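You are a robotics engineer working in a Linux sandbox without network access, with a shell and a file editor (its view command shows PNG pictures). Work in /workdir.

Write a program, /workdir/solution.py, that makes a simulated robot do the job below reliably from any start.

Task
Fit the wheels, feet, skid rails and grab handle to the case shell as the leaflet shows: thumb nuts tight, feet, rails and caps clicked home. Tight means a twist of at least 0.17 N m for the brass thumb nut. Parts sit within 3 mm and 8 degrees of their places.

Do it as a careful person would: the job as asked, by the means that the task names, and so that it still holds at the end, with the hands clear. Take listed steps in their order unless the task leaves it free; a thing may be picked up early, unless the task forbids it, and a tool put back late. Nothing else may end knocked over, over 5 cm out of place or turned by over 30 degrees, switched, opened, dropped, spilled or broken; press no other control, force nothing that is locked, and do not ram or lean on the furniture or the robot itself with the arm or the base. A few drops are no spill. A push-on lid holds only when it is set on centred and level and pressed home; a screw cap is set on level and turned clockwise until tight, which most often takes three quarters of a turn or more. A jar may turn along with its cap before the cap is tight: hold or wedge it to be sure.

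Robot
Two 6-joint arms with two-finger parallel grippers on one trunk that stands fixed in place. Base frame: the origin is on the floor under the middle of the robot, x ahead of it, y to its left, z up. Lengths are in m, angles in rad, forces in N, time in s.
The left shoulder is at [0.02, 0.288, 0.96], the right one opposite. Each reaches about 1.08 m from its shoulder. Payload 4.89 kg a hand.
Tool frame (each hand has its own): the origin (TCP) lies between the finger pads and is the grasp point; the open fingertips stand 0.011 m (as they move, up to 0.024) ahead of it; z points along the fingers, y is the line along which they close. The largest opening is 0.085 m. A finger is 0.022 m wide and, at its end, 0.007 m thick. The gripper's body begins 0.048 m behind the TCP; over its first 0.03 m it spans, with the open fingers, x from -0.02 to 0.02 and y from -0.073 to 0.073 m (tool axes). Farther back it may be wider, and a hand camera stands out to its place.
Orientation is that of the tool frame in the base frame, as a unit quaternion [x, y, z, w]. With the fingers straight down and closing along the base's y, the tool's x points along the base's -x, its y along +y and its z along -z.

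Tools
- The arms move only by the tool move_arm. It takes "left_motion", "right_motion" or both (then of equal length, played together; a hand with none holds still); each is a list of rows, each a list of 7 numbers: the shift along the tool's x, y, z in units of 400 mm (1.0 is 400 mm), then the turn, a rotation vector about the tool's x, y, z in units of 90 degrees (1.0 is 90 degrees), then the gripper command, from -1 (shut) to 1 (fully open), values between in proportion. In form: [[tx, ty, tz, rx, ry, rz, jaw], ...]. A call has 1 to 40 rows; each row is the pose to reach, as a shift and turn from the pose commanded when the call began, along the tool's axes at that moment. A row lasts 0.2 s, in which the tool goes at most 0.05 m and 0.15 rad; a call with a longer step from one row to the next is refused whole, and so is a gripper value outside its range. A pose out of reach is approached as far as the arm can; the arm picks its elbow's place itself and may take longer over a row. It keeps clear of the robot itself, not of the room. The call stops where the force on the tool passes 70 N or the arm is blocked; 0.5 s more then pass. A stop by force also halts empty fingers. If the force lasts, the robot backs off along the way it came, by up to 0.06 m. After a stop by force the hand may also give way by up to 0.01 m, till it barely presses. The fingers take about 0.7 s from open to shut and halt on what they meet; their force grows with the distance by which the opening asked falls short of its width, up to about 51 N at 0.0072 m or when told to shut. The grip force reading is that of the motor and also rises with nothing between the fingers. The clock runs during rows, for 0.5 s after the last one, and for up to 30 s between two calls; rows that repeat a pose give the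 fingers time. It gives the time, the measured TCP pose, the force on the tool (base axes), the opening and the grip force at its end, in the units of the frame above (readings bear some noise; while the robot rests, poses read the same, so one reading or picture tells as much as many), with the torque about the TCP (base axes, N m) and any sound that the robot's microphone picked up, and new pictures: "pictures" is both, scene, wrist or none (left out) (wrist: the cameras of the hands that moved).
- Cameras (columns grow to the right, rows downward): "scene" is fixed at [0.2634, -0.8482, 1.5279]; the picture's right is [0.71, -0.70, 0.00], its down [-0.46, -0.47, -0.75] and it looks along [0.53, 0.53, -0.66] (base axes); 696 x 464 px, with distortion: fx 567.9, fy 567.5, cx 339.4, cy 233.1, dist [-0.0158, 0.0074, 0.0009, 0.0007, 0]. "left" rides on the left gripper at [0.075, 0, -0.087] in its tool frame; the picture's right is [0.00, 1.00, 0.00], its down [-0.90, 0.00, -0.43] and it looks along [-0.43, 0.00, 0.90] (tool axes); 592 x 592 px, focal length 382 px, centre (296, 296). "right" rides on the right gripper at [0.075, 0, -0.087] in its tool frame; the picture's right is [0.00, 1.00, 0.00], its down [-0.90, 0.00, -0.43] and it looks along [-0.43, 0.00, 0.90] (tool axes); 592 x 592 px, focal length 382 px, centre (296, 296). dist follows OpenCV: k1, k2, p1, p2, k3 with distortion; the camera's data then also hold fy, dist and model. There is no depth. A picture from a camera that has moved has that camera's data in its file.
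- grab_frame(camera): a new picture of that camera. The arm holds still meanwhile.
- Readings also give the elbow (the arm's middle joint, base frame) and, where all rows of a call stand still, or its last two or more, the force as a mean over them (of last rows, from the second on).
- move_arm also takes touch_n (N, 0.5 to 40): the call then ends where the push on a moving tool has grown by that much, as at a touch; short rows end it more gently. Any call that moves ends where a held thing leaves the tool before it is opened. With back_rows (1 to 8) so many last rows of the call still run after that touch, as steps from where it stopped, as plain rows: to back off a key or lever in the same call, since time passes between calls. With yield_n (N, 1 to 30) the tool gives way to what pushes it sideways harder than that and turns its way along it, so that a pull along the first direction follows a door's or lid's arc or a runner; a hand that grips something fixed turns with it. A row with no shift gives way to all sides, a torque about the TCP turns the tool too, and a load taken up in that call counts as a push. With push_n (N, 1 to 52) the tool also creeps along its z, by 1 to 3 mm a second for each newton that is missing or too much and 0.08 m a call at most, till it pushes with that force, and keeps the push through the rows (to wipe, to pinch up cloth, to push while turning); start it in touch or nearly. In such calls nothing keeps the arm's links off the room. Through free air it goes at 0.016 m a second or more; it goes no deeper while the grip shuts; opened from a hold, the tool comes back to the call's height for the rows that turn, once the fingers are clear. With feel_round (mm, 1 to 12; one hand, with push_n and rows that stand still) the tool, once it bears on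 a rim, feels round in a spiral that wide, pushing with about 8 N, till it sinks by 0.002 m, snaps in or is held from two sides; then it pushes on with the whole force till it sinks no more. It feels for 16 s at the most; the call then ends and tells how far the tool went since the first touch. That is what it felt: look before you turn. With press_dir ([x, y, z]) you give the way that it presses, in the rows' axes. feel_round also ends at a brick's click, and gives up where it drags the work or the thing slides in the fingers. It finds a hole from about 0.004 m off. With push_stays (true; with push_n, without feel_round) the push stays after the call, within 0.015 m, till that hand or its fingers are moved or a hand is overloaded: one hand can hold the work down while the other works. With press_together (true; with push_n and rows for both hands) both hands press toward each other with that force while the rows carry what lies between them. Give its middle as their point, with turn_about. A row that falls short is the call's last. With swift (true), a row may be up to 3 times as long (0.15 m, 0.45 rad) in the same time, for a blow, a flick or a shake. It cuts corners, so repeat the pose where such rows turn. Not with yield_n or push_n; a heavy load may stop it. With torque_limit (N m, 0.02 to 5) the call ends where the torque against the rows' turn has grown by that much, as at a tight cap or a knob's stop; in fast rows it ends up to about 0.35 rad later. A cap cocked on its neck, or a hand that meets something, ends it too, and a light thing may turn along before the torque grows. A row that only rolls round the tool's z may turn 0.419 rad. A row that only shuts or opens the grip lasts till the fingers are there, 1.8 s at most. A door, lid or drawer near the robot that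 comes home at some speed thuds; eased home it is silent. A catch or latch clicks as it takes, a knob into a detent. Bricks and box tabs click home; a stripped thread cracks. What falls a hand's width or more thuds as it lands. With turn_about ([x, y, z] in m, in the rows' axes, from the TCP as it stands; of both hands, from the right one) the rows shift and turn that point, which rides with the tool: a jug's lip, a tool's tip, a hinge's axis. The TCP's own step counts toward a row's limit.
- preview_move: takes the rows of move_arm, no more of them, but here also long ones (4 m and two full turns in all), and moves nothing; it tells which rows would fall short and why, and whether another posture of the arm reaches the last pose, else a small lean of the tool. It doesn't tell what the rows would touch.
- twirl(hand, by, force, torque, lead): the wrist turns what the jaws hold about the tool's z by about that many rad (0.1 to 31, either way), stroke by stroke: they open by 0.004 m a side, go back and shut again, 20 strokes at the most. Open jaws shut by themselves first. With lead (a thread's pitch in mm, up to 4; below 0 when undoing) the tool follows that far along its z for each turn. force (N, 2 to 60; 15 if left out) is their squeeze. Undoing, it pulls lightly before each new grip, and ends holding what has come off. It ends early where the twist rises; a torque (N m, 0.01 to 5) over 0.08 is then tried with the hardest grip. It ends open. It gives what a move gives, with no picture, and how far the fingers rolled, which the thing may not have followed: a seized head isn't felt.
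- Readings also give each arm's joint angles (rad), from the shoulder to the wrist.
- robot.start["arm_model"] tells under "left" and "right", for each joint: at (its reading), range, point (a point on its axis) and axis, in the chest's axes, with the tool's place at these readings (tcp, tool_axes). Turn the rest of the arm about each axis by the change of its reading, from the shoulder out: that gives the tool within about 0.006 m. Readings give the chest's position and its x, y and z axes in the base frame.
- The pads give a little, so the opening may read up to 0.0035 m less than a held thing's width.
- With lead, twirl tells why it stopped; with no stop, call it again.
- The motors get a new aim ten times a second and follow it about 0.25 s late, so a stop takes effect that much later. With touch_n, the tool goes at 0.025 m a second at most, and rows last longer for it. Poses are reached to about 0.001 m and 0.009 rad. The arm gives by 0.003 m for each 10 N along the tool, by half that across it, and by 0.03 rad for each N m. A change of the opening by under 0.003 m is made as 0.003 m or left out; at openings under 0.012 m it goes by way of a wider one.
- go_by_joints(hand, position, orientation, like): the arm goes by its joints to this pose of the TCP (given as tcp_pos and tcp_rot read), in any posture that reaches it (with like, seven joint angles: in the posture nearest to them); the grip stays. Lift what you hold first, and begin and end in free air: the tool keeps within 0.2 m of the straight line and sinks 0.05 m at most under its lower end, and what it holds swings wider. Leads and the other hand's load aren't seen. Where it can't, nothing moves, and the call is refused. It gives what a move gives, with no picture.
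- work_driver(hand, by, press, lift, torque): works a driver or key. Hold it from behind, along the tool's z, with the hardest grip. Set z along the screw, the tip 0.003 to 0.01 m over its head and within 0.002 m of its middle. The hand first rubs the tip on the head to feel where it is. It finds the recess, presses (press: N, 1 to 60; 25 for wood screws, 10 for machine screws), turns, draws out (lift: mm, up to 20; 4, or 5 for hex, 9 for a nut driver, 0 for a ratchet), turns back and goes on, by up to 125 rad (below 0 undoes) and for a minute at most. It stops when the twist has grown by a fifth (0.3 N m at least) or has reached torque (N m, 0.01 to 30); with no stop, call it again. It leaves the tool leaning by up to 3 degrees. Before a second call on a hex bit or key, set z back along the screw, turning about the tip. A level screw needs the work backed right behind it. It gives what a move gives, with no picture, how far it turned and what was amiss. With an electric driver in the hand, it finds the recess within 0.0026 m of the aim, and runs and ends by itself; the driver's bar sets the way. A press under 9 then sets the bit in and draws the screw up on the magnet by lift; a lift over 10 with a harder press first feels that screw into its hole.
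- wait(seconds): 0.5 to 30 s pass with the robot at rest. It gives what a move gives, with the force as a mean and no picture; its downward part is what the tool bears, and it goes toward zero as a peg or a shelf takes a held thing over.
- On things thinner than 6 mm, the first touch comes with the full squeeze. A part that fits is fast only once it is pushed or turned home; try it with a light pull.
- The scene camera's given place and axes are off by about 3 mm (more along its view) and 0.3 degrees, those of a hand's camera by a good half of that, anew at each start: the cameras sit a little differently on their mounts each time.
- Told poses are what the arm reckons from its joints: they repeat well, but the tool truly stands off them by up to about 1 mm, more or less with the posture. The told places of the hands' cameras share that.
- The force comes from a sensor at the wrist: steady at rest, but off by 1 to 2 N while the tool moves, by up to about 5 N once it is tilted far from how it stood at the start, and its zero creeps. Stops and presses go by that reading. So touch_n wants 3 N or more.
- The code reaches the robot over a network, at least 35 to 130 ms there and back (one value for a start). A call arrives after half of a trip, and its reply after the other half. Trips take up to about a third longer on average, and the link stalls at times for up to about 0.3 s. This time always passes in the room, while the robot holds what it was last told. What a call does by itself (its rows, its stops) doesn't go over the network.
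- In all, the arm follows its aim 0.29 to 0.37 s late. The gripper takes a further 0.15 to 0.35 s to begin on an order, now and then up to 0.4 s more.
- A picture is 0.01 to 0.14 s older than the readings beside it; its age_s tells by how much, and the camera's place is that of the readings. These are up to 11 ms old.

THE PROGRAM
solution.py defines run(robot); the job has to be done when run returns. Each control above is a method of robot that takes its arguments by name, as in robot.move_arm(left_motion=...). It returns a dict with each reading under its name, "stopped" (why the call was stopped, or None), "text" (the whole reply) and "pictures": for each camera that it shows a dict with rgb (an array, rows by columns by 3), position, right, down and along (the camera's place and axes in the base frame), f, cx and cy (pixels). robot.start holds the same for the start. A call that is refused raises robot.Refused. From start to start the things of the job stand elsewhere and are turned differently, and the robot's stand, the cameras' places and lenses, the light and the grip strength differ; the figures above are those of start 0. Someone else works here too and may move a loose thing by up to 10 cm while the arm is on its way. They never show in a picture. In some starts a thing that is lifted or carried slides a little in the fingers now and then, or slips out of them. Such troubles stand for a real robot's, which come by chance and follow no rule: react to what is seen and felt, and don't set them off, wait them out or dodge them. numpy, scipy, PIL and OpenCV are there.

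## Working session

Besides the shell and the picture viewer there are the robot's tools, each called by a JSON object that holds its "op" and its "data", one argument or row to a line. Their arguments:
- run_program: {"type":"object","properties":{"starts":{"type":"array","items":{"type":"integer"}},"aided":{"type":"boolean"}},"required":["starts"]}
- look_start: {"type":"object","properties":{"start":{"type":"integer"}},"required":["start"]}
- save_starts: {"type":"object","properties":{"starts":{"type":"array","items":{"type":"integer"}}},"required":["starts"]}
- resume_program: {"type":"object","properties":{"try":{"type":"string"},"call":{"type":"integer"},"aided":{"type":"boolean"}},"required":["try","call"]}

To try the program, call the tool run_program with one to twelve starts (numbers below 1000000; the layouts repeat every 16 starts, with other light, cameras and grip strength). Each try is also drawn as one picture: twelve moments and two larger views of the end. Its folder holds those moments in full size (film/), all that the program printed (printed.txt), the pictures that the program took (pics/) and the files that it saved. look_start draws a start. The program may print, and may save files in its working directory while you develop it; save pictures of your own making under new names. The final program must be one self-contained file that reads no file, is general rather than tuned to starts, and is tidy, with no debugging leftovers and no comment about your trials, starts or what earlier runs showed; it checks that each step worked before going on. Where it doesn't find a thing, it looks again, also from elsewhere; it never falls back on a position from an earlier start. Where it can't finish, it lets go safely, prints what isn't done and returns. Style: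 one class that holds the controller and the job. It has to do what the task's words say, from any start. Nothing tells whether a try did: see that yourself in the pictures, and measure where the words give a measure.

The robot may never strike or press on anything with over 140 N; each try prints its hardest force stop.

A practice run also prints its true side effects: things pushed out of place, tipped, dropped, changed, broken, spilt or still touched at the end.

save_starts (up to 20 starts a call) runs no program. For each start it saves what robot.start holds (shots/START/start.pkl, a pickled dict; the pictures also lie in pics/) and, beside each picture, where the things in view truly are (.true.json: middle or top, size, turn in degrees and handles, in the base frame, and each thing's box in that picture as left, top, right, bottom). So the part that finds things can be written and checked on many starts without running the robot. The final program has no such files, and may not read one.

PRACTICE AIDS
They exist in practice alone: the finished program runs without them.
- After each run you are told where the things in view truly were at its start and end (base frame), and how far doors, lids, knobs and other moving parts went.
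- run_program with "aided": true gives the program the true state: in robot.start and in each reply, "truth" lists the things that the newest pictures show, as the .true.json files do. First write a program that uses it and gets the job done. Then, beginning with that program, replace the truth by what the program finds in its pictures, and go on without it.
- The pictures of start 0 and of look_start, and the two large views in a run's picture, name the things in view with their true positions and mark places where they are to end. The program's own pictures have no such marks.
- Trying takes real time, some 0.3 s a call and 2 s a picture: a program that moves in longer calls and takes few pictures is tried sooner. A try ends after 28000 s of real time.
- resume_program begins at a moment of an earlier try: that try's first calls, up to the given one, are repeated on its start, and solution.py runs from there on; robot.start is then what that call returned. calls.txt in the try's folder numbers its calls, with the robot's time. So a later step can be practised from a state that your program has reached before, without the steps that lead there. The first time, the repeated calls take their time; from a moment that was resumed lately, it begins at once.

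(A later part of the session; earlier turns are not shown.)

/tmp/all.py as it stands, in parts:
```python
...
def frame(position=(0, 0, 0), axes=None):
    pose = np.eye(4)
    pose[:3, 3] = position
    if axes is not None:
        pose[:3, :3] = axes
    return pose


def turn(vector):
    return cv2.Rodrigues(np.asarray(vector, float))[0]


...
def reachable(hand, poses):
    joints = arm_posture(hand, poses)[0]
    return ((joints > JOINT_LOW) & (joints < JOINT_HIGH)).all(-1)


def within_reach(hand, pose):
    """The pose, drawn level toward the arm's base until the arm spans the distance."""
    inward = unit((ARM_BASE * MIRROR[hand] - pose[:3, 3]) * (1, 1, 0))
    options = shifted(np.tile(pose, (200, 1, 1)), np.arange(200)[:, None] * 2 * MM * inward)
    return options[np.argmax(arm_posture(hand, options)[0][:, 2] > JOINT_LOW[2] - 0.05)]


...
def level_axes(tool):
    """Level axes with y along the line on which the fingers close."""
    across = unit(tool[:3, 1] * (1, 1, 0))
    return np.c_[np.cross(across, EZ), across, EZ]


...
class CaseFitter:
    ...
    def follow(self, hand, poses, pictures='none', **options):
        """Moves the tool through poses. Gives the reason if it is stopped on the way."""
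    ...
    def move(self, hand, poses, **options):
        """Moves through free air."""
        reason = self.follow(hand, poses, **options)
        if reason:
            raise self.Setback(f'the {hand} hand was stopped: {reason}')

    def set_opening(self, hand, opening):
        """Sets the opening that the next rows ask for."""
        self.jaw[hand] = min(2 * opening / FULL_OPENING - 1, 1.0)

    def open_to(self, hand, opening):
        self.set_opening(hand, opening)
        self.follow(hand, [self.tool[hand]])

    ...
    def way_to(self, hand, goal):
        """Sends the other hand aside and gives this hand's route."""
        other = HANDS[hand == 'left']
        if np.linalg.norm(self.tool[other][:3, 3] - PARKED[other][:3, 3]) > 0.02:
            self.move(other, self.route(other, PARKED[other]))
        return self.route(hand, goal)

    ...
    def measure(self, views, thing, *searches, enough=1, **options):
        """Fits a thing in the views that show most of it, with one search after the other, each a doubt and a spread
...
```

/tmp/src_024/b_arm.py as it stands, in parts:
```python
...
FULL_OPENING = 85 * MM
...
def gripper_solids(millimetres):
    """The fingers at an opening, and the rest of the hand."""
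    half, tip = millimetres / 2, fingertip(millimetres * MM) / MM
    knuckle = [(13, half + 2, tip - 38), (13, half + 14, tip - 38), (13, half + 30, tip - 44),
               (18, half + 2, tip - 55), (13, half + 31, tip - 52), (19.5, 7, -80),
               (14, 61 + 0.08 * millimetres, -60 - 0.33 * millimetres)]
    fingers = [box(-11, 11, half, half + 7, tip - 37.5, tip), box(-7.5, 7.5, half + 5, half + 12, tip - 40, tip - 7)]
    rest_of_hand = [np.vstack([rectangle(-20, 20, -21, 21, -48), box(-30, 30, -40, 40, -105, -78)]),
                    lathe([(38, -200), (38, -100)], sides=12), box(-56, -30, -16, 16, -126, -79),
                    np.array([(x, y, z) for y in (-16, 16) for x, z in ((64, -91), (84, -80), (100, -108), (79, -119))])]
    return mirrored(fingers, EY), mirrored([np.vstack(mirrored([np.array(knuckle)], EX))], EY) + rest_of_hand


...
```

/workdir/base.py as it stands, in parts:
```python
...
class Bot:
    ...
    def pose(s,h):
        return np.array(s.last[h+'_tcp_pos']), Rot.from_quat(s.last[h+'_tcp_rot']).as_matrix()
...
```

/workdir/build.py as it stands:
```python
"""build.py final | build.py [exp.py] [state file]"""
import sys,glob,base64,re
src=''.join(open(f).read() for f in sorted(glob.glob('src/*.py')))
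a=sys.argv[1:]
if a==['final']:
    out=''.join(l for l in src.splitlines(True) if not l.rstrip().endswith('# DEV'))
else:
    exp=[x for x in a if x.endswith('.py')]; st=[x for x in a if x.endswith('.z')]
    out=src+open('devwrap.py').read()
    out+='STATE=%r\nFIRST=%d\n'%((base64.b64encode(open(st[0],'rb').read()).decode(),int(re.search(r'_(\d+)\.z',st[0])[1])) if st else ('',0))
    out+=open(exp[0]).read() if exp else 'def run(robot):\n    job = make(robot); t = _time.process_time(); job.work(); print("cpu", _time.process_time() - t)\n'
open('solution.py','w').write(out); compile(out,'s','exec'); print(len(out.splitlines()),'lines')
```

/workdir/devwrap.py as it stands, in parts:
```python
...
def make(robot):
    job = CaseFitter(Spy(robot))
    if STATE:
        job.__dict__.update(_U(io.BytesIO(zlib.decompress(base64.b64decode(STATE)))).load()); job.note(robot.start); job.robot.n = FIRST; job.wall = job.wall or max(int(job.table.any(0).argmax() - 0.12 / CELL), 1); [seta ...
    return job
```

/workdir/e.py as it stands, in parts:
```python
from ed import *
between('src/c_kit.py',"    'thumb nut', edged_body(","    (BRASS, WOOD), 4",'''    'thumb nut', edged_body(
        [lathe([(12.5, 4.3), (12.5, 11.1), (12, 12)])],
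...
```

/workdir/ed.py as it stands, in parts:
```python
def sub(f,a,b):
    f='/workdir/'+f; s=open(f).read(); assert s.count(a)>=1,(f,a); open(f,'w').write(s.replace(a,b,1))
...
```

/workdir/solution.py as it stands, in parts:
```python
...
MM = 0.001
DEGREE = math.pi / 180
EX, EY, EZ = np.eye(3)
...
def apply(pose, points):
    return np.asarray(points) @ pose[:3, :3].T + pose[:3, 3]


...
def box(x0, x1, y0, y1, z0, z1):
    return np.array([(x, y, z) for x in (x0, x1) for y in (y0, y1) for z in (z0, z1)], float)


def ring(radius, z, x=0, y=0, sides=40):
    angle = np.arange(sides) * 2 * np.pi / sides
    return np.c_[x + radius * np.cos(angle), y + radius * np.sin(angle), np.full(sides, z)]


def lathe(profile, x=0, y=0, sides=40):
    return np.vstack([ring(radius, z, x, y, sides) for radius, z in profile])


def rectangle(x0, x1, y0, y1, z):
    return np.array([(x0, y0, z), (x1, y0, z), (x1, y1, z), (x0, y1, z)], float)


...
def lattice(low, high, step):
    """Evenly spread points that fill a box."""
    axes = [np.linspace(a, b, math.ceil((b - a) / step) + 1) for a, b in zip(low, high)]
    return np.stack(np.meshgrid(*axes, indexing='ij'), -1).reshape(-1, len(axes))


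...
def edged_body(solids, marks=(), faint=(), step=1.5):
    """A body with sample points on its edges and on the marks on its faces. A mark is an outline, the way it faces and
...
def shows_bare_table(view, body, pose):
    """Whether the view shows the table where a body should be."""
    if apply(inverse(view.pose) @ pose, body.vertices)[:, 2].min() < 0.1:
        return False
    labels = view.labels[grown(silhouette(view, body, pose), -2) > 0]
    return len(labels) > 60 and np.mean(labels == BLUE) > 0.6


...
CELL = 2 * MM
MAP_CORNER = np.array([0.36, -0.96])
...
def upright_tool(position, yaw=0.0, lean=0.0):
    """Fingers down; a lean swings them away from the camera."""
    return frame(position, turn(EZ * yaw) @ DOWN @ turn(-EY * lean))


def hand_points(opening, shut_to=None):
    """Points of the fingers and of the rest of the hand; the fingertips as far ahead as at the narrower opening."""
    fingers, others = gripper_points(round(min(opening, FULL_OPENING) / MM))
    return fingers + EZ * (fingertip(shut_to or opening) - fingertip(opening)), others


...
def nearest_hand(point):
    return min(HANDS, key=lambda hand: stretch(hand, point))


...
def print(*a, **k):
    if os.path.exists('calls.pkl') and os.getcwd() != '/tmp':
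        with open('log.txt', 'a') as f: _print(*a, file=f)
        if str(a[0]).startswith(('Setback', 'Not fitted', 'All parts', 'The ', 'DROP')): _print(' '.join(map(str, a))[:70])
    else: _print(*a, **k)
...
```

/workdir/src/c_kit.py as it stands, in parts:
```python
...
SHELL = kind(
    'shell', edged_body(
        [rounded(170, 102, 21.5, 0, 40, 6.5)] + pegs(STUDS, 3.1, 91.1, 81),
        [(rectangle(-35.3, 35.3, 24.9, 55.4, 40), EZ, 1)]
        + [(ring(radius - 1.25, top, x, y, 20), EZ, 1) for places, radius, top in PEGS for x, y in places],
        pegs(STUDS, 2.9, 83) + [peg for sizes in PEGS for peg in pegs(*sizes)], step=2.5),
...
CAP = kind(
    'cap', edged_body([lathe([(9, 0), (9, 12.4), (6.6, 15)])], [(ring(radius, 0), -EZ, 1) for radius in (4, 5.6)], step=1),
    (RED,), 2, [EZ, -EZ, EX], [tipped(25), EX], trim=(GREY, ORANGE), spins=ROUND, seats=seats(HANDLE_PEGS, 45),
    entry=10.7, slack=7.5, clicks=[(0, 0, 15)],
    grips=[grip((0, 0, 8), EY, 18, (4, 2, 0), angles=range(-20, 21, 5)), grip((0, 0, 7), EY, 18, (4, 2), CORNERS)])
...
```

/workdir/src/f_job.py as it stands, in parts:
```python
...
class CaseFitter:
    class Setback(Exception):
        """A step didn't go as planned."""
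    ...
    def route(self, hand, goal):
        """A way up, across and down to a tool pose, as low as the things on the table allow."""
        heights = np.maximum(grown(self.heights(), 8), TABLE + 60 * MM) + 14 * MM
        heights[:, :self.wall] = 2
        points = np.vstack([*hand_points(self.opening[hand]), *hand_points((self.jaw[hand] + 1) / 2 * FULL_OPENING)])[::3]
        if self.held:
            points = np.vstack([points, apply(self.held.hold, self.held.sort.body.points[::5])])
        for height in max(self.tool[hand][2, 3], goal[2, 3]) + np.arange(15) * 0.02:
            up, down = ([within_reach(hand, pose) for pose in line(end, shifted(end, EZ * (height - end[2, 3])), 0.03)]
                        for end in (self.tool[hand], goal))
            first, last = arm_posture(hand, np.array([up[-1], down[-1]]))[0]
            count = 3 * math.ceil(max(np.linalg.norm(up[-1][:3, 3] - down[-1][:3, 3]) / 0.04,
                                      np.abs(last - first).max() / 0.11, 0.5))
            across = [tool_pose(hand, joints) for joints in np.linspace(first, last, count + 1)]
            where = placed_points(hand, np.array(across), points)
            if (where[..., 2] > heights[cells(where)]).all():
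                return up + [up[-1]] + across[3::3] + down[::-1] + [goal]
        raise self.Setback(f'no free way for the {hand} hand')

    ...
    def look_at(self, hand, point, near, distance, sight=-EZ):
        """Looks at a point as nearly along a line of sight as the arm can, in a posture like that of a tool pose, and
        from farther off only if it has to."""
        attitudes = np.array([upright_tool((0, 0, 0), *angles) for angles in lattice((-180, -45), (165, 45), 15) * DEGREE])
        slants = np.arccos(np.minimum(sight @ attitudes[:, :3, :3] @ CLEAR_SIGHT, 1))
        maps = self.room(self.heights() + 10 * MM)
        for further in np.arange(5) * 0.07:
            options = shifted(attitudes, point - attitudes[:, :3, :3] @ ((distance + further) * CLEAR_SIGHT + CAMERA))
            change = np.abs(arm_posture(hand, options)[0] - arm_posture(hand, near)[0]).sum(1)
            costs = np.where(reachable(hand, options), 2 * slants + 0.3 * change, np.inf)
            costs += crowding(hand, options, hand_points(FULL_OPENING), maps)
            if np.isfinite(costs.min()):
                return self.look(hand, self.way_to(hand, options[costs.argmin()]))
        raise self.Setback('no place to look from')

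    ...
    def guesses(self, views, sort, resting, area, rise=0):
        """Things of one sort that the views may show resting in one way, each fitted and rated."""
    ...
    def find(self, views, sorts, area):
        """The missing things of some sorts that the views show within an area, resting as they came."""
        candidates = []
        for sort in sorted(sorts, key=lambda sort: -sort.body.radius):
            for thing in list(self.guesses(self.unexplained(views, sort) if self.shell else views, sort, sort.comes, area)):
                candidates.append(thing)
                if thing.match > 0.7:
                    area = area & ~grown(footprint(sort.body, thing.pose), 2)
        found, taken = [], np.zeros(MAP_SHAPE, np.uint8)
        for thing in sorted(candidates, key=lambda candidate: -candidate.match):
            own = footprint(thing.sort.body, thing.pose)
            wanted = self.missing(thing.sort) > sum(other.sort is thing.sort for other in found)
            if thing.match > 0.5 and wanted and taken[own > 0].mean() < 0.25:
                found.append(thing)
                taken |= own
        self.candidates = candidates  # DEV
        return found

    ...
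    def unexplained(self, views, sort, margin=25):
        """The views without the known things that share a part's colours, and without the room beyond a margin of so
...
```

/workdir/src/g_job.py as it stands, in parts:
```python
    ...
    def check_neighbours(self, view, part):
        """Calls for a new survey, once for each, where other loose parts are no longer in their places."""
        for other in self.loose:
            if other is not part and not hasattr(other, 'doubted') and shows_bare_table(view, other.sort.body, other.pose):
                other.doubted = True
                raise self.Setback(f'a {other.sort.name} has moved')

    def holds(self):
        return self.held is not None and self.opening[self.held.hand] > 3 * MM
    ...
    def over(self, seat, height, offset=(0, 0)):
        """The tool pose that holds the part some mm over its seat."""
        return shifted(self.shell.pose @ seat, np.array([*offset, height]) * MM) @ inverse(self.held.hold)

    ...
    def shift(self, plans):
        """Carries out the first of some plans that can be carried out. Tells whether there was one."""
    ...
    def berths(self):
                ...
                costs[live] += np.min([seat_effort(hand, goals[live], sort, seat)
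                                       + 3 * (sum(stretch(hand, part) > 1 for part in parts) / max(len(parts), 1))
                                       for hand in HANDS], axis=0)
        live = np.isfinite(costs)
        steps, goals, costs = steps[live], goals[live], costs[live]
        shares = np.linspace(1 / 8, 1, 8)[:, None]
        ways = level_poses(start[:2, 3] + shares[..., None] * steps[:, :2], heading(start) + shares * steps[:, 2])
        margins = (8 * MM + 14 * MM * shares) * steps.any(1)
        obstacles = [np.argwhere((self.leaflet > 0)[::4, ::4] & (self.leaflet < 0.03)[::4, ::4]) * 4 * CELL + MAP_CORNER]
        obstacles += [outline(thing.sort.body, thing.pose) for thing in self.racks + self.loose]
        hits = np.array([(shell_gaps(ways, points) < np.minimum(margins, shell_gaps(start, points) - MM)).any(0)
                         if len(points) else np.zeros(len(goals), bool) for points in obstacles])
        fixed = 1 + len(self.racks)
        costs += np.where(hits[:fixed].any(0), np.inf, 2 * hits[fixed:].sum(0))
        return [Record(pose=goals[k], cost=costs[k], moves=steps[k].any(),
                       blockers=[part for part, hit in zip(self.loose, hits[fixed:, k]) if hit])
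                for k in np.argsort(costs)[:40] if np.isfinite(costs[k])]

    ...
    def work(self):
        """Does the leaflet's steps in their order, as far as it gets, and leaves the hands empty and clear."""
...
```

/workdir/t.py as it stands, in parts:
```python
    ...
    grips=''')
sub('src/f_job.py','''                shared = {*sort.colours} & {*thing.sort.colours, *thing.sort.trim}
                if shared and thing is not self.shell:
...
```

```bash
cd /workdir; sed -n 301,600p src/g_job.py; cat devwrap.py; cat x6.py
```

```text
    def slide_shell(self, plan):
        """Slides the shell by a fitted housing."""
        shell = self.shell
        self.take(plan)
        way = [pose @ inverse(shell.hold) for pose in line(shell.pose, plan.target, 6 * MM, 0.025)]
        self.follow(plan.hand, way, touch_n=15)
        self.dev('slid', self.reply['stopped'])  # DEV
        shell.pose = self.tool[plan.hand] @ shell.hold
        shell.pose = level_poses(shell.pose[:2, 3], heading(shell.pose))
        self.let_go(shell)
        self.check_shell(self.look_at(plan.hand, middle_of(shell), self.tool[plan.hand], 0.33))

    def bring_shell(self):
        """Takes one step toward having the shell within reach: clears a part out of its way or slides it."""
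        grips = [pinch for pinch in SHELL.grips
                 if any(np.linalg.norm(pinch.point - part.seat[:3, 3]) < 30 * MM for part in self.fitted)]
        for berth in self.berths():
            self.dev('berth', berth.pose[:2, 3], math.degrees(heading(berth.pose)), berth.cost, [part.sort.name for part in berth.blockers])  # DEV
            if not berth.moves:
                self.berth = self.shell.pose
                return
            plan = self.plan(self.shell, self.shell.pose, [berth.pose], grips=grips)
            if np.isfinite(plan.cost):
                if not berth.blockers:
                    return self.slide_shell(plan)
                swept = sum(footprint(SHELL.body, pose) for pose in line(self.shell.pose, berth.pose))
                if any(self.shift(self.moving_plans(part, keep_out=grown(swept, 20))) for part in berth.blockers):
                    return
        raise self.Setback('no place for the shell')

    def shell_in_reach(self):
        corners = SHELL.body.vertices
        return self.berth is not None and np.abs(apply(self.berth, corners) - apply(self.shell.pose, corners)).max() < 0.01

    # ------------------------------------------------------------ making parts fast

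    def roll(self, hand, angle, step, before=(0,), after=(), **options):
        """Rolls the tool round its z, with some mm along it before and after. Gives the reason if it is stopped."""
        count = max(math.ceil(abs(angle) / step), 1)
        rows = ([(depth, 0) for depth in before] + [(before[-1], angle * (k + 1) / count) for k in range(count)]
                + [(depth, angle) for depth in after])
        rows = [[0, 0, depth * MM / 0.4, 0, 0, turning / (math.pi / 2), self.jaw[hand]] for depth, turning in rows]
        return self.play(hand, rows, **options)

    def screw_on(self, nut, free_turns):
        """Turns the nut between the fingers down till it is tight, briskly for so many turns. A light push in the
        first stroke makes the thread catch. The open fingers go back high enough to clear the wheel."""
        hand, turns, snug = nut.hand, 0, False
        start, sweep = nut_stroke(hand, self.tool[hand][:2, 3], heading(self.shell.pose))
        while not (snug and self.tighten(nut)):
            if turns > 10:
                raise self.Setback('the thumb nut does not get tight')
            self.set_opening(hand, 0)
            step = 0.4 if turns + sweep / (2 * math.pi) < free_turns else 0.12
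            snug = self.roll(hand, sweep - wrist_turn(hand, start, self.tool[hand]), step, (0, 0.5 if turns else 1.5),
                             torque_limit=0.14)
            angle = wrist_turn(hand, start, self.tool[hand])
            turns += angle / (2 * math.pi)
            self.dev('stroke', turns, free_turns, snug and snug[:60], self.reply[hand + '_wrist_force'], self.reply[hand + '_ft_torque'], self.opening[hand] * 1000)  # DEV
            if abs(self.opening[hand] - nut.width) > 3 * MM:
                raise self.Setback('the thumb nut is not in the fingers')
            self.set_opening(hand, nut.width + 2 * RELEASE_GAP)
            self.roll(hand, -angle, 0.4, (0, -7, -7), (-7,))
            self.move(hand, [start])
        nut.fast = True

    def tighten(self, nut):
        """Grips a nut and turns on in small steps. Tells whether the torque came up to that of a tight one."""
        hand = nut.hand
        zero = self.reply[hand + '_ft_torque'][2]
        self.open_to(hand, 0)
        for _ in range(12):
            self.roll(hand, 0.06, 0.06)
            self.dev('   twist', self.reply[hand + '_ft_torque'][2], zero)  # DEV
            if self.reply[hand + '_ft_torque'][2] - zero > TIGHT:
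                return True
        return False

    def press_on(self, part, point):
        """Presses straight down on a point of a part with the shut fingertips, ever harder, till it clicks. Gives how
        far the point then stands above its place."""
        top = apply(self.shell.pose @ part.seat, np.array(point) * MM)
        yaws, leans = lattice((-180, 0), (170, 20), 10).T * DEGREE
        tools = np.array([upright_tool(top, yaw, lean) @ frame((10 * MM * (lean > 0), 0, -fingertip(0)))
                          for yaw, lean in zip(yaws, leans)])
        maps = self.room(self.heights([part]))
        costs = np.array([effort(hand, tools) + crowding(hand, tools, hand_points(0), maps) + 6 * leans
                          + 0.03 * np.abs(arm_posture(hand, tools)[0] - arm_posture(hand, self.tool[hand])[0]).sum(1)
                          + 0.3 * (hand != part.hand) for hand in HANDS])
        if not np.isfinite(costs).any():
            raise self.Setback(f'no room to press the {part.sort.name}')
        side, best = np.unravel_index(np.nanargmin(costs), costs.shape)
        hand, tool = HANDS[side], tools[best]
        self.set_opening(hand, 0)
        self.move(hand, self.way_to(hand, shifted(tool, EZ * 20 * MM)))
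        zero = np.array(self.reply[hand + '_wrist_force'])
        self.follow(hand, line(self.tool[hand], shifted(tool, -EZ * 3 * MM), 3 * MM), touch_n=5)
        for _ in range(20):
            force = self.reply[hand + '_wrist_force'] - zero
            self.dev('   press', force, (self.tool[hand] - tool)[:3, 3] * 1000, self.clicks > part.clicks)  # DEV
            if force[2] > (10 if self.clicks > part.clicks else FIRM_PUSH):
                break
            step = np.r_[0.1 * force[:2], -min(2.5, 1 + 0.2 * (FIRM_PUSH - force[2]))] * MM
            self.move(hand, [shifted(self.tool[hand], step)])
        height = (self.tool[hand] - tool)[2, 3]
        self.rise(hand, 45 * MM)
        return height

    def press_home(self, part):
        for point in 2 * part.sort.clicks:
            height = self.press_on(part, point)
            self.dev('pressed', part.sort.name, self.clicks > part.clicks, height * 1000)  # DEV
            if self.clicks > part.clicks:
                return
        if abs(height) > 1.5 * MM:
            raise self.Setback(f'the {part.sort.name} does not click home')
        print(f'The {part.sort.name} was pressed fully down, but no click was heard.')

    # ------------------------------------------------------------ the job

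    def at_seat(self, sort, pose, seat):
        """Whether a part in this pose stands at a seat, made fast or not."""
        have, want = apply(inverse(self.shell.pose) @ pose, sort.body.vertices), apply(seat, sort.body.vertices)
        error = np.maximum(np.abs(have.min(0) - want.min(0)), np.abs(have.max(0) - want.max(0)))
        return error[:2].max() < 4 * MM and error[2] < max(sort.slack, 5) * MM

    def check_seated(self, part, view):
        """Looks whether a part stands at its seat, in doubt from more sides; if not, it no longer counts as fitted."""
        self.check_shell(view, part.seat[:3, 3])
        views, middle = [view], apply(self.shell.pose @ part.seat, part.sort.body.middle)
        for sight in (None, *SIGHTS[1:]):
            if sight is not None:
                views.append(self.look_at(part.hand, middle, self.tool[part.hand], 0.17 + part.sort.body.radius, sight))
            pose, match = self.measure(views, part, ((1, 1, 1, 1, 1, 1), 5), ((1, 1, 6, 2, 2, 1), 20))
            self.dev_fit('fitted', part, pose, match)  # DEV
            if match > 0.5 and self.at_seat(part.sort, pose, part.seat):
                return
        self.fitted = [other for other in self.fitted if other is not part]
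        raise self.Setback(f'the {part.sort.name} is not at its seat')

    def count_in(self, part, seat):
        """From here on the part is one with the shell."""
        part.seat, part.fast, self.held = seat, False, None
        self.forget(part)
        self.fitted.append(part)

    def finish(self, part, view):
        """Checks a part that was let go on its seat, and makes it fast if it isn't yet."""
        hand = part.hand
        self.check_seated(part, view)
        if part.sort.clicks:
            self.press_home(part)
        elif part.sort is NUT and not part.fast:
            self.set_opening(hand, part.width + 2 * RELEASE_GAP)
            self.move(hand, self.way_to(hand, nut_stroke(hand, part.pose[:2, 3], heading(self.shell.pose))[0]))
            self.screw_on(part, 0)
            self.let_go(part)
        part.fast = True
        self.dev_save(part.sort.name)  # DEV

    def fit(self, plan):
        """Takes a part to its seat and makes it fast."""
        part, seat = plan.part, inverse(self.shell.pose) @ plan.target
        self.dev('plan', part.sort.name, plan.hand, plan.cost, 'lean', math.degrees(math.acos(min(-plan.take[2, 2], 1))))  # DEV
        self.take(plan)
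        part.clicks = self.clicks
        if part.sort is NUT:
            start = nut_stroke(part.hand, plan.target[:2, 3], heading(self.shell.pose))[0]
            seat = seat @ spin(heading(start @ part.hold) - heading(plan.target))
        self.insert(seat)
        height = self.misfit(seat)[2]
        self.count_in(part, seat)
        if part.sort is NUT:
            self.screw_on(part, height / THREAD_PITCH - 1)
        self.let_go(part)
        self.finish(part, self.look(part.hand))

    def advance(self, sort):
        """Does the next thing that brings a part of this sort to its seat."""
        self.take_stock()
        parts = [part for part in self.loose if part.sort is sort]
        for part in parts:
            for seat in self.free_seats(sort):
                if self.at_seat(sort, part.pose, seat):
                    part.hand, part.width, part.clicks = nearest_hand(part.pose[:3, 3]), sort.grips[0].width, self.clicks
                    self.count_in(part, seat)
        for part in self.fitted:
            if not part.fast:
                middle = apply(self.shell.pose @ part.seat, sort.body.middle)
                return self.finish(part, self.look_at(part.hand, middle, self.tool[part.hand], 0.22))
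        if not parts:
            raise self.Setback(f'no {sort.name} is to be seen')
        astray = [part for part in parts if self.astray(part)]
        if sort is HOUSING or self.shell_in_reach():
            plan = min((self.plan_seating(part, part.pose) for part in astray or parts), key=lambda plan: plan.cost)
            if np.isfinite(plan.cost):
                return self.fit(plan)
        if self.fitted and not astray and not self.shell_in_reach():
            return self.bring_shell()
        if not any(self.shift(plans(part)) for plans in (self.staging_plans, self.clearing_plans) for part in astray or parts):
            raise self.Setback(f'no way to bring the {sort.name} to its seat')

    def free_hands(self):
        """Puts down what is held, or opens the fingers where they hold nothing, and lifts the hands clear."""
        part = self.held
        if self.holds() and part is not self.shell:
            self.rise(part.hand, 40 * MM)
            self.put_away()
        self.held = None
        for hand in HANDS:
            if self.tool[hand][2, 3] < TABLE + 0.18:
                if self.jaw[hand] == -1:
                    self.open_to(hand, self.opening[hand] + 2 * RELEASE_GAP)
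                self.rise(hand, TABLE + 0.18 - self.tool[hand][2, 3])

    def undone(self, sort):
        return sort.count - sum(part.sort is sort and part.fast for part in self.fitted)

    def attempt(self, action, *arguments):
        """Carries out an action, and tells whether that went without a setback."""
        try:
            action(*arguments)
        except (self.Setback, self.robot.Refused, ValueError) as setback:
            print(f'Setback: {setback}')
            self.in_doubt = True
            return False
        return True

    def take_stock(self):
        """At first and after a setback, frees the hands and finds out where everything is."""
        if self.in_doubt:
            self.free_hands()
            self.survey()
            self.in_doubt = False
            self.dev_save('survey')  # DEV

    def fit_all(self, sort):
        """Fits the parts of one sort, and tells whether it could."""
        while undone := self.undone(sort):
            self.used_spots, self.vain_looks = [], {}
            for _ in range(PATIENCE):
                self.attempt(self.advance, sort)
                if self.undone(sort) < undone:
                    break
            else:
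                return False
        return True

    def inspect(self):
        """Looks the finished shell over, half by half: the parts that hold the others must still be at their seats."""
        self.take_stock()
        for side in (-1, 1):
            middle = apply(self.shell.pose, np.array([80 * side, 0, 60]) * MM)
            hand = nearest_hand(middle)
            self.set_opening(hand, FULL_OPENING)
            view = self.look_at(hand, middle, self.tool[hand], 0.3)
            for part in self.fitted:
                if (part.sort.clicks or part.sort is NUT) and part.seat[0, 3] * side > 0:
                    self.check_seated(part, view)

    def withdraw(self):
        self.free_hands()
        for hand in HANDS:
            self.move(hand, self.route(hand, PARKED[hand]))

    def work(self):
        """Does the leaflet's steps in their order, as far as it gets, and leaves the hands empty and clear."""
        for _ in range(3):
            if not all(self.fit_all(sort) for sort in STEPS) or self.attempt(self.inspect):
                break
        for _ in range(3):
            if self.attempt(self.withdraw):
                break
        left = [f'{self.undone(sort)} x {sort.name}' for sort in STEPS if self.undone(sort)]
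        print('Not fitted: ' + ', '.join(left) if left else 'All parts are fitted.')


def run(robot):
    CaseFitter(robot).work()


# ======================================================================== DEV
import os, pickle, io, base64, zlib, time as _time, traceback
np.set_printoptions(precision=2, suppress=True, linewidth=170)
_SORTS = {s.name: s for s in (SHELL, KEEPER_RACK, WHEEL_RACK, *STEPS)}
_REFS = {'S' + n: s for n, s in _SORTS.items()}
_REFS.update({f'G{n}{k}': g for n, s in _SORTS.items() for k, g in enumerate(getattr(s, 'grips', []))})
_IDS = {id(v): k for k, v in _REFS.items()}
class _P(pickle.Pickler):
    def persistent_id(self, o): return _IDS.get(id(o))
class _U(pickle.Unpickler):
    def persistent_load(self, n): return _REFS[n]
_print = print
def print(*a, **k):
    if os.path.exists('calls.pkl') and os.getcwd() != '/tmp':
        with open('log.txt', 'a') as f: _print(*a, file=f)
        if str(a[0]).startswith(('Setback', 'Not fitted', 'All parts', 'The ', 'DROP')): _print(' '.join(map(str, a))[:70])
    else: _print(*a, **k)
class Spy:
    def __init__(s, robot):
        s._r = robot; s.start = robot.start; s.Refused = robot.Refused; s.n = 0; s.t = 0; s.truth = None
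        s.f = open('calls.pkl', 'wb'); s._save('start', {}, robot.start)
    def _save(s, name, kw, r):
        r = dict(r); r['pictures'] = {h: {k: v for k, v in p.items() if k != 'rgb'} for h, p in (r.get('pictures') or {}).items()}
        pickle.dump((s.n, name, kw, r), s.f); s.f.flush()
    def __getattr__(s, name):
        f = getattr(s._r, name)
        def call(**kw):
            r = f(**kw); s.n += 1; s._save(name, kw, r); s.t = r.get('time', s.t)
            extra = [l for l in r['text'].split('\n') if not l.startswith(('left_', 'right_', 'time', 'chest', 'truth')) and l.strip()]
            extra = [l[:260] for l in extra if 'picture' not in l[:40] and 'joints allow' not in l and 'changed by as much' not in l]
            if extra: print(f'  [{s.n}] {name}:', ' | '.join(extra))
            return r
        return call
def _dev(self, *a): print(f'[{self.robot.n} {self.robot.t:.0f}s]', *[round(float(x), 3) if isinstance(x, (float, np.floating)) else (x.split(' (')[0] + ' TOUCH' if isinstance(x, str) and 'changed by as much' in x else x) for x in a], flush=True)
def _dev_things(self):
    for th in self.things():
        print(f"    {th.sort.name:12s} {getattr(th, 'match', 0):.2f} up {th.pose[2,2]:5.2f}", (apply(th.pose, th.sort.body.middle) * 1000).round(1), round(math.degrees(math.atan2(th.pose[1, 0], th.pose[0, 0])), 1))
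def _dev_fit(self, tag, thing, pose, match):
    d = (apply(pose, thing.sort.body.middle) - apply(thing.pose, thing.sort.body.middle)) * 1000
    if not hasattr(self, 'last_fit') or self.last_fit[2] is not pose: self.dev(tag, thing.sort.name, 'not in view'); return
    views, body, _, screens, e, c = self.last_fit
    self.dev(tag, thing.sort.name, f'e{e:.2f} c{c:.2f}', d, np.degrees(turn_vector(pose[:3, :3] @ thing.pose[:3, :3].T)), f'open {self.opening[views[0].hand]*1000:.1f}' if tag in ('gripped', 'in hand') else '')
    with open('fits.pkl', 'ab') as f:
        pickle.dump((self.robot.n, tag, thing.sort.name, views[0].hand, project(views[0], apply(pose, body.points[visible_edges(views[0], body, pose, screens)])).astype(np.float32), pose, thing.pose, views[0].pose), f)
def _dev_save(self, tag=''):
    b = io.BytesIO(); _P(b).dump({k: v for k, v in self.__dict__.items() if k not in ('robot', 'reply', 'last_fit', 'last_guesses', 'candidates', 'views', 'view', 'survey', 'free_hands', 'free_seats', 'undone', 'patience', 'insert')})
    open(f'state_{self.robot.n}.z', 'wb').write(zlib.compress(b.getvalue())); self.dev('=====', tag)
CaseFitter.dev, CaseFitter.dev_things, CaseFitter.dev_fit, CaseFitter.dev_save = _dev, _dev_things, _dev_fit, _dev_save
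def make(robot):
    job = CaseFitter(Spy(robot))
    if STATE:
        job.__dict__.update(_U(io.BytesIO(zlib.decompress(base64.b64decode(STATE)))).load()); job.note(robot.start); job.robot.n = FIRST; job.wall = job.wall or max(int(job.table.any(0).argmax() - 0.12 / CELL), 1); [setattr(p, 'fast', True) for p in job.fitted if not hasattr(p, 'fast')]; job.__dict__.setdefault('clicks', 0); job.in_doubt = False
    return job
def run(robot):
    J = make(robot); J.patience = 24
    rng = np.random.default_rng(int(robot.start['left_tcp_pos'][0] * 1e4))
    todo = {s.name for s in STEPS if rng.random() < 0.55}
    real = J.insert
    def insert(seat):
        part = J.held
        if part.sort.name not in todo: return real(seat)
        todo.discard(part.sort.name)
        hand = part.hand
        way = J.way_to(hand, within_reach(hand, J.over(seat, part.sort.entry + 40)))
        way = way[:max(3, int(len(way) * rng.uniform(0.1, 1.0)))]
        J.move(hand, way)
        if rng.random() < 0.5:
            goal = J.tool[hand] @ frame(axes=turn(np.r_[rng.uniform(-0.4, 0.4), rng.uniform(-0.5, 0.5), 0]))
            if reachable(hand, goal): J.move(hand, [goal])
        print('DROP', part.sort.name, (J.tool[hand] @ part.hold)[:3, 3])
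        J.open_to(hand, part.width + 0.02)
        raise J.Setback('dropped on purpose')
    J.insert = insert
    tries = {}
    undone, survey = J.undone, J.survey
    def counting():
        sort = next((s for s in STEPS if J.undone(s)), None); tries[sort.name] = tries.get(sort.name, 0) + 1; survey()
    J.survey = counting
    J.undone = lambda sort: 0 if tries.get(sort.name, 0) > 4 else undone(sort)
    J.work()
    print('The skipped:', [k for k, v in tries.items() if v > 4])
```

```bash
cd /workdir; cp solution.py dev_034.py; python build.py final; awk 'length>120{print FILENAME": "FNR": "length}' solution.py; grep -n -i "dev\b\|dev_\|debug\|last_fit" solution.py
cat > lint.py <<'E'
import ast,sys,re,builtins,symtable,collections
s=open('solution.py').read(); t=ast.parse(s)
names=collections.Counter(n.id for n in ast.walk(t) if isinstance(n,ast.Name) and isinstance(n.ctx,ast.Load))
attrs=collections.Counter(n.attr for n in ast.walk(t) if isinstance(n,ast.Attribute) and isinstance(n.ctx,ast.Load))
top=set()
for n in t.body:
    if isinstance(n,(ast.FunctionDef,ast.ClassDef)): top.add(n.name)
    elif isinstance(n,ast.Assign):
        for x in n.targets:
            top|={y.id for y in ast.walk(x) if isinstance(y,ast.Name)}
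    elif isinstance(n,(ast.Import,ast.ImportFrom)): top|={(a.asname or a.name) for a in n.names}
print('unused top',[x for x in top if not names[x]])
c=[n for n in t.body if isinstance(n,ast.ClassDef)][0]
print('unused methods',[m.name for m in c.body if isinstance(m,ast.FunctionDef) and not attrs[m.name]])
stored={n.attr for n in ast.walk(t) if isinstance(n,ast.Attribute) and isinstance(n.ctx,ast.Store)}
kw={k.arg for n in ast.walk(t) if isinstance(n,ast.Call) and getattr(n.func,'id','') in('Record','kind') for k in n.keywords}
print('unread attrs',[a for a in stored|kw if a and not attrs[a]])
meth={m.name for m in c.body if hasattr(m,'name')}
print('unknown self attrs',{n.attr for n in ast.walk(t) if isinstance(n,ast.Attribute) and getattr(n.value,'id','')=='self'}-stored-meth)
def walk(tab):
    for sy in tab.get_symbols():
        if sy.is_global() and sy.is_referenced() and sy.get_name() not in top and not hasattr(builtins,sy.get_name()): print('undefined',tab.get_name(),sy.get_name())
    for ch in tab.get_children(): walk(ch)
walk(symtable.symtable(s,'s','exec'))
for f in ast.walk(t):
    if isinstance(f,ast.FunctionDef):
        st={n.id for n in ast.walk(f) if isinstance(n,ast.Name) and isinstance(n.ctx,ast.Store)}|{a.arg for a in f.args.args}
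        ld={n.id for n in ast.walk(f) if isinstance(n,ast.Name) and isinstance(n.ctx,ast.Load)}
        if st-ld-{'_'}: print('unused local',f.name,st-ld-{'_'})
E
python lint.py
```

```text
1958 lines
solution.py: 288: 121
solution.py: 481: 123
solution.py: 1060: 122
solution.py: 1098: 123
solution.py: 1196: 124
solution.py: 1490: 123
solution.py: 1680: 121
solution.py: 1720: 123
solution.py: 1865: 121
solution.py: 1880: 127
unused top ['run']
unused methods ['__init__']
unread attrs ['doubted', 'level']
unknown self attrs set()
undefined top x
undefined top y
undefined top k
undefined top places
undefined top radius
undefined top top
undefined top sizes
undefined top peg
undefined top z
undefined top side
undefined top pose
undefined top weight
undefined top a
unused local colour_match {'row'}
unused local likely_poses {'score'}
unused local check_hold {'match'}
```

```bash
cd /workdir; cat ed.py fin.py sl.py lg.sh; ls runs | tail -30
```

```text
def sub(f,a,b):
    f='/workdir/'+f; s=open(f).read(); assert s.count(a)>=1,(f,a); open(f,'w').write(s.replace(a,b,1))
def between(f,a,b,new):
    f='/workdir/'+f; s=open(f).read(); i=s.index(a); j=s.index(b,i+1) if b else len(s); open(f,'w').write(s[:i]+new+s[j:])
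def add(f,new): open('/workdir/'+f,'a').write(new)
"""fin.py RUN: the closing inspection picture of each try, and its counts"""
from dev import *
ims=[]
for d in sorted(glob.glob(f'/workdir/runs/{sys.argv[1]}_*'),key=lambda d:int(d.split('start')[-1])):
    R=os.path.basename(d); c=calls(R); L=logof(R)
    n=max(m for m in c if c[m][0]!='start' and c[m][2]['pictures']); h=list(c[n][2]['pictures'])[0]
    im=(255*(pic(R,n,h)/255.)**0.7).astype(np.uint8)[:480,56:536]; im=cv2.resize(im,(390,390),interpolation=cv2.INTER_AREA); cv2.putText(im,R.split('start')[1],(4,20),0,0.7,(255,0,0),2); ims.append(im)
    tw=[round(float(a.split()[3])-float(a.split()[4]),2) for a,b in zip(L,L[1:]) if 'twist' in a and 'twist' not in b and 'stroke' not in b]
    print(R,'snaps',sum('heard: snap' in l for l in L),'other sounds',sum('heard' in l and 'snap' not in l for l in L),'twists',tw,'nut downs',sum('down thumb' in l for l in L),'max force',max(round(float(np.linalg.norm(r[h+'_wrist_force']))) for _,_,r in c.values() for h in HANDS))
sheet(ims,4)
import glob,re,sys
for f in sorted(glob.glob('runs/02[3-9]_*/log.txt')+glob.glob('runs/0[3-9]*/log.txt')):
    if len(sys.argv)>1 and f[5:8] not in sys.argv[1:]: continue
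    L=open(f).read().split('\n'); out=[]
    for i,l in enumerate(L):
        if 'slipped' in l or 'no longer in the fingers' in l:
            g=next((m for m in L[i::-1] if '] gripped ' in m),'] gripped ? e'); name=re.search(r'gripped ([a-z ?]+?) (e|not)',g)[1]
            up=next((re.search(r'=> (\S+) (\[[^\]]*\])',m) for m in L[i:i+60] if f'] identify {name}' in m),None)
            out.append(name+(re.sub(r'\s+',' ',up[2]) if up else ''))
    if out: print(f[5:16],'; '.join(out))
#!/bin/bash
# lg.sh run width: the notable lines of a run
grep -v "6dof\|shell shell\|^    \|   press\|stroke\|twist\| off \|in hand\|seen \|gripped\|fitted .* e0\|torque grew\|shell fits\|=====\|mount\|duel\|identified\|missing \[\]\|move_arm" runs/$1/log.txt | sed 's/np.float64//g; s/; the commanded pose is now the measured one//; s/stopped in row/row/' | cut -c1-${2:-170}
028_start58
028_start59
028_start60
028_start61
028_start62
028_start63
029_start64
029_start65
029_start66
029_start67
029_start68
029_start69
029_start70
029_start71
030_start66
031_start66
032_start66
033_start69
034_start72
034_start73
034_start74
034_start75
034_start76
034_start77
034_start78
034_start79
034_start80
034_start81
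034_start82
034_start83
```

```bash
cd /workdir; python - <<'E'
from ed import *
sub('src/b_arm.py',"""    rest_of_hand = [np.vstack([rectangle(-20, 20, -21, 21, -48), box(-30, 30, -40, 40, -105, -78)]),
                    lathe([(38, -200), (38, -100)], sides=12), box(-56, -30, -16, 16, -126, -79),
                    np.array([(x, y, z) for y in (-16, 16) for x, z in ((64, -91), (84, -80), (100, -108), (79, -119))])]
""","""    camera = np.array([(x, y, z) for y in (-16, 16) for x, z in ((64, -91), (84, -80), (100, -108), (79, -119))])
    rest_of_hand = [np.vstack([rectangle(-20, 20, -21, 21, -48), box(-30, 30, -40, 40, -105, -78)]),
                    lathe([(38, -200), (38, -100)], sides=12), box(-56, -30, -16, 16, -126, -79), camera]
""")
sub('src/c_kit.py',"""    'cap', edged_body([lathe([(9, 0), (9, 12.4), (6.6, 15)])], [(ring(radius, 0), -EZ, 1) for radius in (4, 5.6)], step=1),
""","""    'cap', edged_body([lathe([(9, 0), (9, 12.4), (6.6, 15)])],
                      [(ring(radius, 0), -EZ, 1) for radius in (4, 5.6)], step=1),
""")
sub('src/f_job.py',"""        points = np.vstack([*hand_points(self.opening[hand]), *hand_points((self.jaw[hand] + 1) / 2 * FULL_OPENING)])[::3]
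""","""        asked = (self.jaw[hand] + 1) / 2 * FULL_OPENING
        points = np.vstack([*hand_points(self.opening[hand]), *hand_points(asked)])[::3]
""")
sub('src/f_job.py',"""        attitudes = np.array([upright_tool((0, 0, 0), *angles) for angles in lattice((-180, -45), (165, 45), 15) * DEGREE])
""","""        angles = lattice((-180, -45), (165, 45), 15) * DEGREE
        attitudes = np.array([upright_tool((0, 0, 0), yaw, lean) for yaw, lean in angles])
""")
sub('src/f_job.py',"""            for thing in list(self.guesses(self.unexplained(views, sort) if self.shell else views, sort, sort.comes, area)):
""","""            own_views = self.unexplained(views, sort) if self.shell else views
            for thing in list(self.guesses(own_views, sort, sort.comes, area)):
""")
sub('src/g_job.py',"""        for other in self.loose:
            if other is not part and not hasattr(other, 'doubted') and shows_bare_table(view, other.sort.body, other.pose):
                other.doubted = True
                raise self.Setback(f'a {other.sort.name} has moved')
""","""        for other in self.loose:
            unchecked = other is not part and not hasattr(other, 'doubted')
            if unchecked and shows_bare_table(view, other.sort.body, other.pose):
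                other.doubted = True
                raise self.Setback(f'a {other.sort.name} has moved')
""")
sub('src/g_job.py',"""        obstacles = [np.argwhere((self.leaflet > 0)[::4, ::4] & (self.leaflet < 0.03)[::4, ::4]) * 4 * CELL + MAP_CORNER]
""","""        leaflet_foot = (self.leaflet > 0) & (self.leaflet < 0.03)
        obstacles = [np.argwhere(leaflet_foot[::4, ::4]) * 4 * CELL + MAP_CORNER]
""")
sub('src/g_job.py',"""        corners = SHELL.body.vertices
        return self.berth is not None and np.abs(apply(self.berth, corners) - apply(self.shell.pose, corners)).max() < 0.01
""","""        if self.berth is None:
            return False
        corners = SHELL.body.vertices
        return np.abs(apply(self.berth, corners) - apply(self.shell.pose, corners)).max() < 10 * MM
""")
sub('src/g_job.py',"""                    part.hand, part.width, part.clicks = nearest_hand(part.pose[:3, 3]), sort.grips[0].width, self.clicks
""","""                    part.hand, part.width = nearest_hand(part.pose[:3, 3]), sort.grips[0].width
                    part.clicks = self.clicks
""")
sub('src/g_job.py',"""        if not any(self.shift(plans(part)) for plans in (self.staging_plans, self.clearing_plans) for part in astray or parts):
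""","""        remedies = product((self.staging_plans, self.clearing_plans), astray or parts)
        if not any(self.shift(plans(part)) for plans, part in remedies):
""")
E
python build.py final;  awk 'length>120{print FILENAME": "FNR": "length}' solution.py; python lint.py | grep -v "undefined top"; python -c "import solution"; grep -n "check_hold" -A14 solution.py | sed -n 1,18p
```

```text
1968 lines
unused top ['run']
unused methods ['__init__']
unread attrs ['level', 'doubted']
unknown self attrs set()
unused local colour_match {'row'}
unused local likely_poses {'score'}
unused local check_hold {'match'}
1502:    def check_hold(self, view):
1503-        """Measures anew how the held part sits in the fingers."""
1504-        part = self.held
1505-        if not self.holds():
1506-            raise self.Setback(f'the {part.sort.name} is no longer in the fingers')
1507-        part.pose = view.tool @ part.hold
1508-        pose, match = self.measure([view], part, ((0.4, 0.4, 0.3, 0.4, 0.6, 0.4), 4), ((1, 0.5, 4, 0.5, 2, 0.5), 12),
1509-                                   ((3, 0.5, 6, 0.5, 5, 0.5), 30), axes=level_axes(view.tool),
1510-                                   centre=apply(view.tool, EZ * 15 * MM))
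1511-        part.hold = inverse(view.tool) @ pose
1512-
1513-    def track_shell(self, view, focus):
1514-        """Measures the shell anew, most exactly at a point given in its frame. Tells whether the view shows enough
1515-        of it."""
1516-        shell = self.shell
--
1548:        self.check_hold(view)
1549-        self.check_shell(view, mouth)
```

```bash
cd /workdir; python - <<'E'
from ed import *
sub('src/g_job.py',"""        pose, match = self.measure([view], part, ((0.4, 0.4, 0.3, 0.4, 0.6, 0.4), 4), ((1, 0.5, 4, 0.5, 2, 0.5), 12),
                                   ((3, 0.5, 6, 0.5, 5, 0.5), 30), axes=level_axes(view.tool),
                                   centre=apply(view.tool, EZ * 15 * MM))
        self.dev_fit('in hand', part, pose, match)  # DEV
""","""        pose, _ = self.measure([view], part, ((0.4, 0.4, 0.3, 0.4, 0.6, 0.4), 4), ((1, 0.5, 4, 0.5, 2, 0.5), 12),
                               ((3, 0.5, 6, 0.5, 5, 0.5), 30), axes=level_axes(view.tool),
                               centre=apply(view.tool, EZ * 15 * MM))
        self.dev_fit('in hand', part, pose, _)  # DEV
""")
E
cat > x6.py <<'E'
def run(robot):
    J = make(robot)
    rng = np.random.default_rng(int(robot.start['left_tcp_pos'][0] * 1e4))
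    todo = {'wheel': int(rng.random() < 0.6), 'keeper': 1, 'handle': 1 + int(rng.random() < 0.5)}
    real = J.insert
    def insert(seat):
        part = J.held
        if not todo.get(part.sort.name): return real(seat)
        todo[part.sort.name] -= 1
        hand = part.hand
        way = J.way_to(hand, within_reach(hand, J.over(seat, part.sort.entry + 40)))
        way = way[:max(3, int(len(way) * rng.uniform(0.1, 0.9)))]
        J.move(hand, way)
        if rng.random() < 0.5:
            goal = J.tool[hand] @ frame(axes=turn(np.r_[rng.uniform(-0.3, 0.3), rng.uniform(-0.4, 0.4), 0]))
            if reachable(hand, goal): J.move(hand, [goal])
        print('DROP', part.sort.name, (J.tool[hand] @ part.hold)[:3, 3])
        J.open_to(hand, part.width + 0.02)
        J.set_opening(hand, 0); J.follow(hand, [J.tool[hand]])
        raise J.Setback('dropped on purpose')
    J.insert = insert
    J.work()
E
python build.py x6.py
```

```text
2079 lines
```

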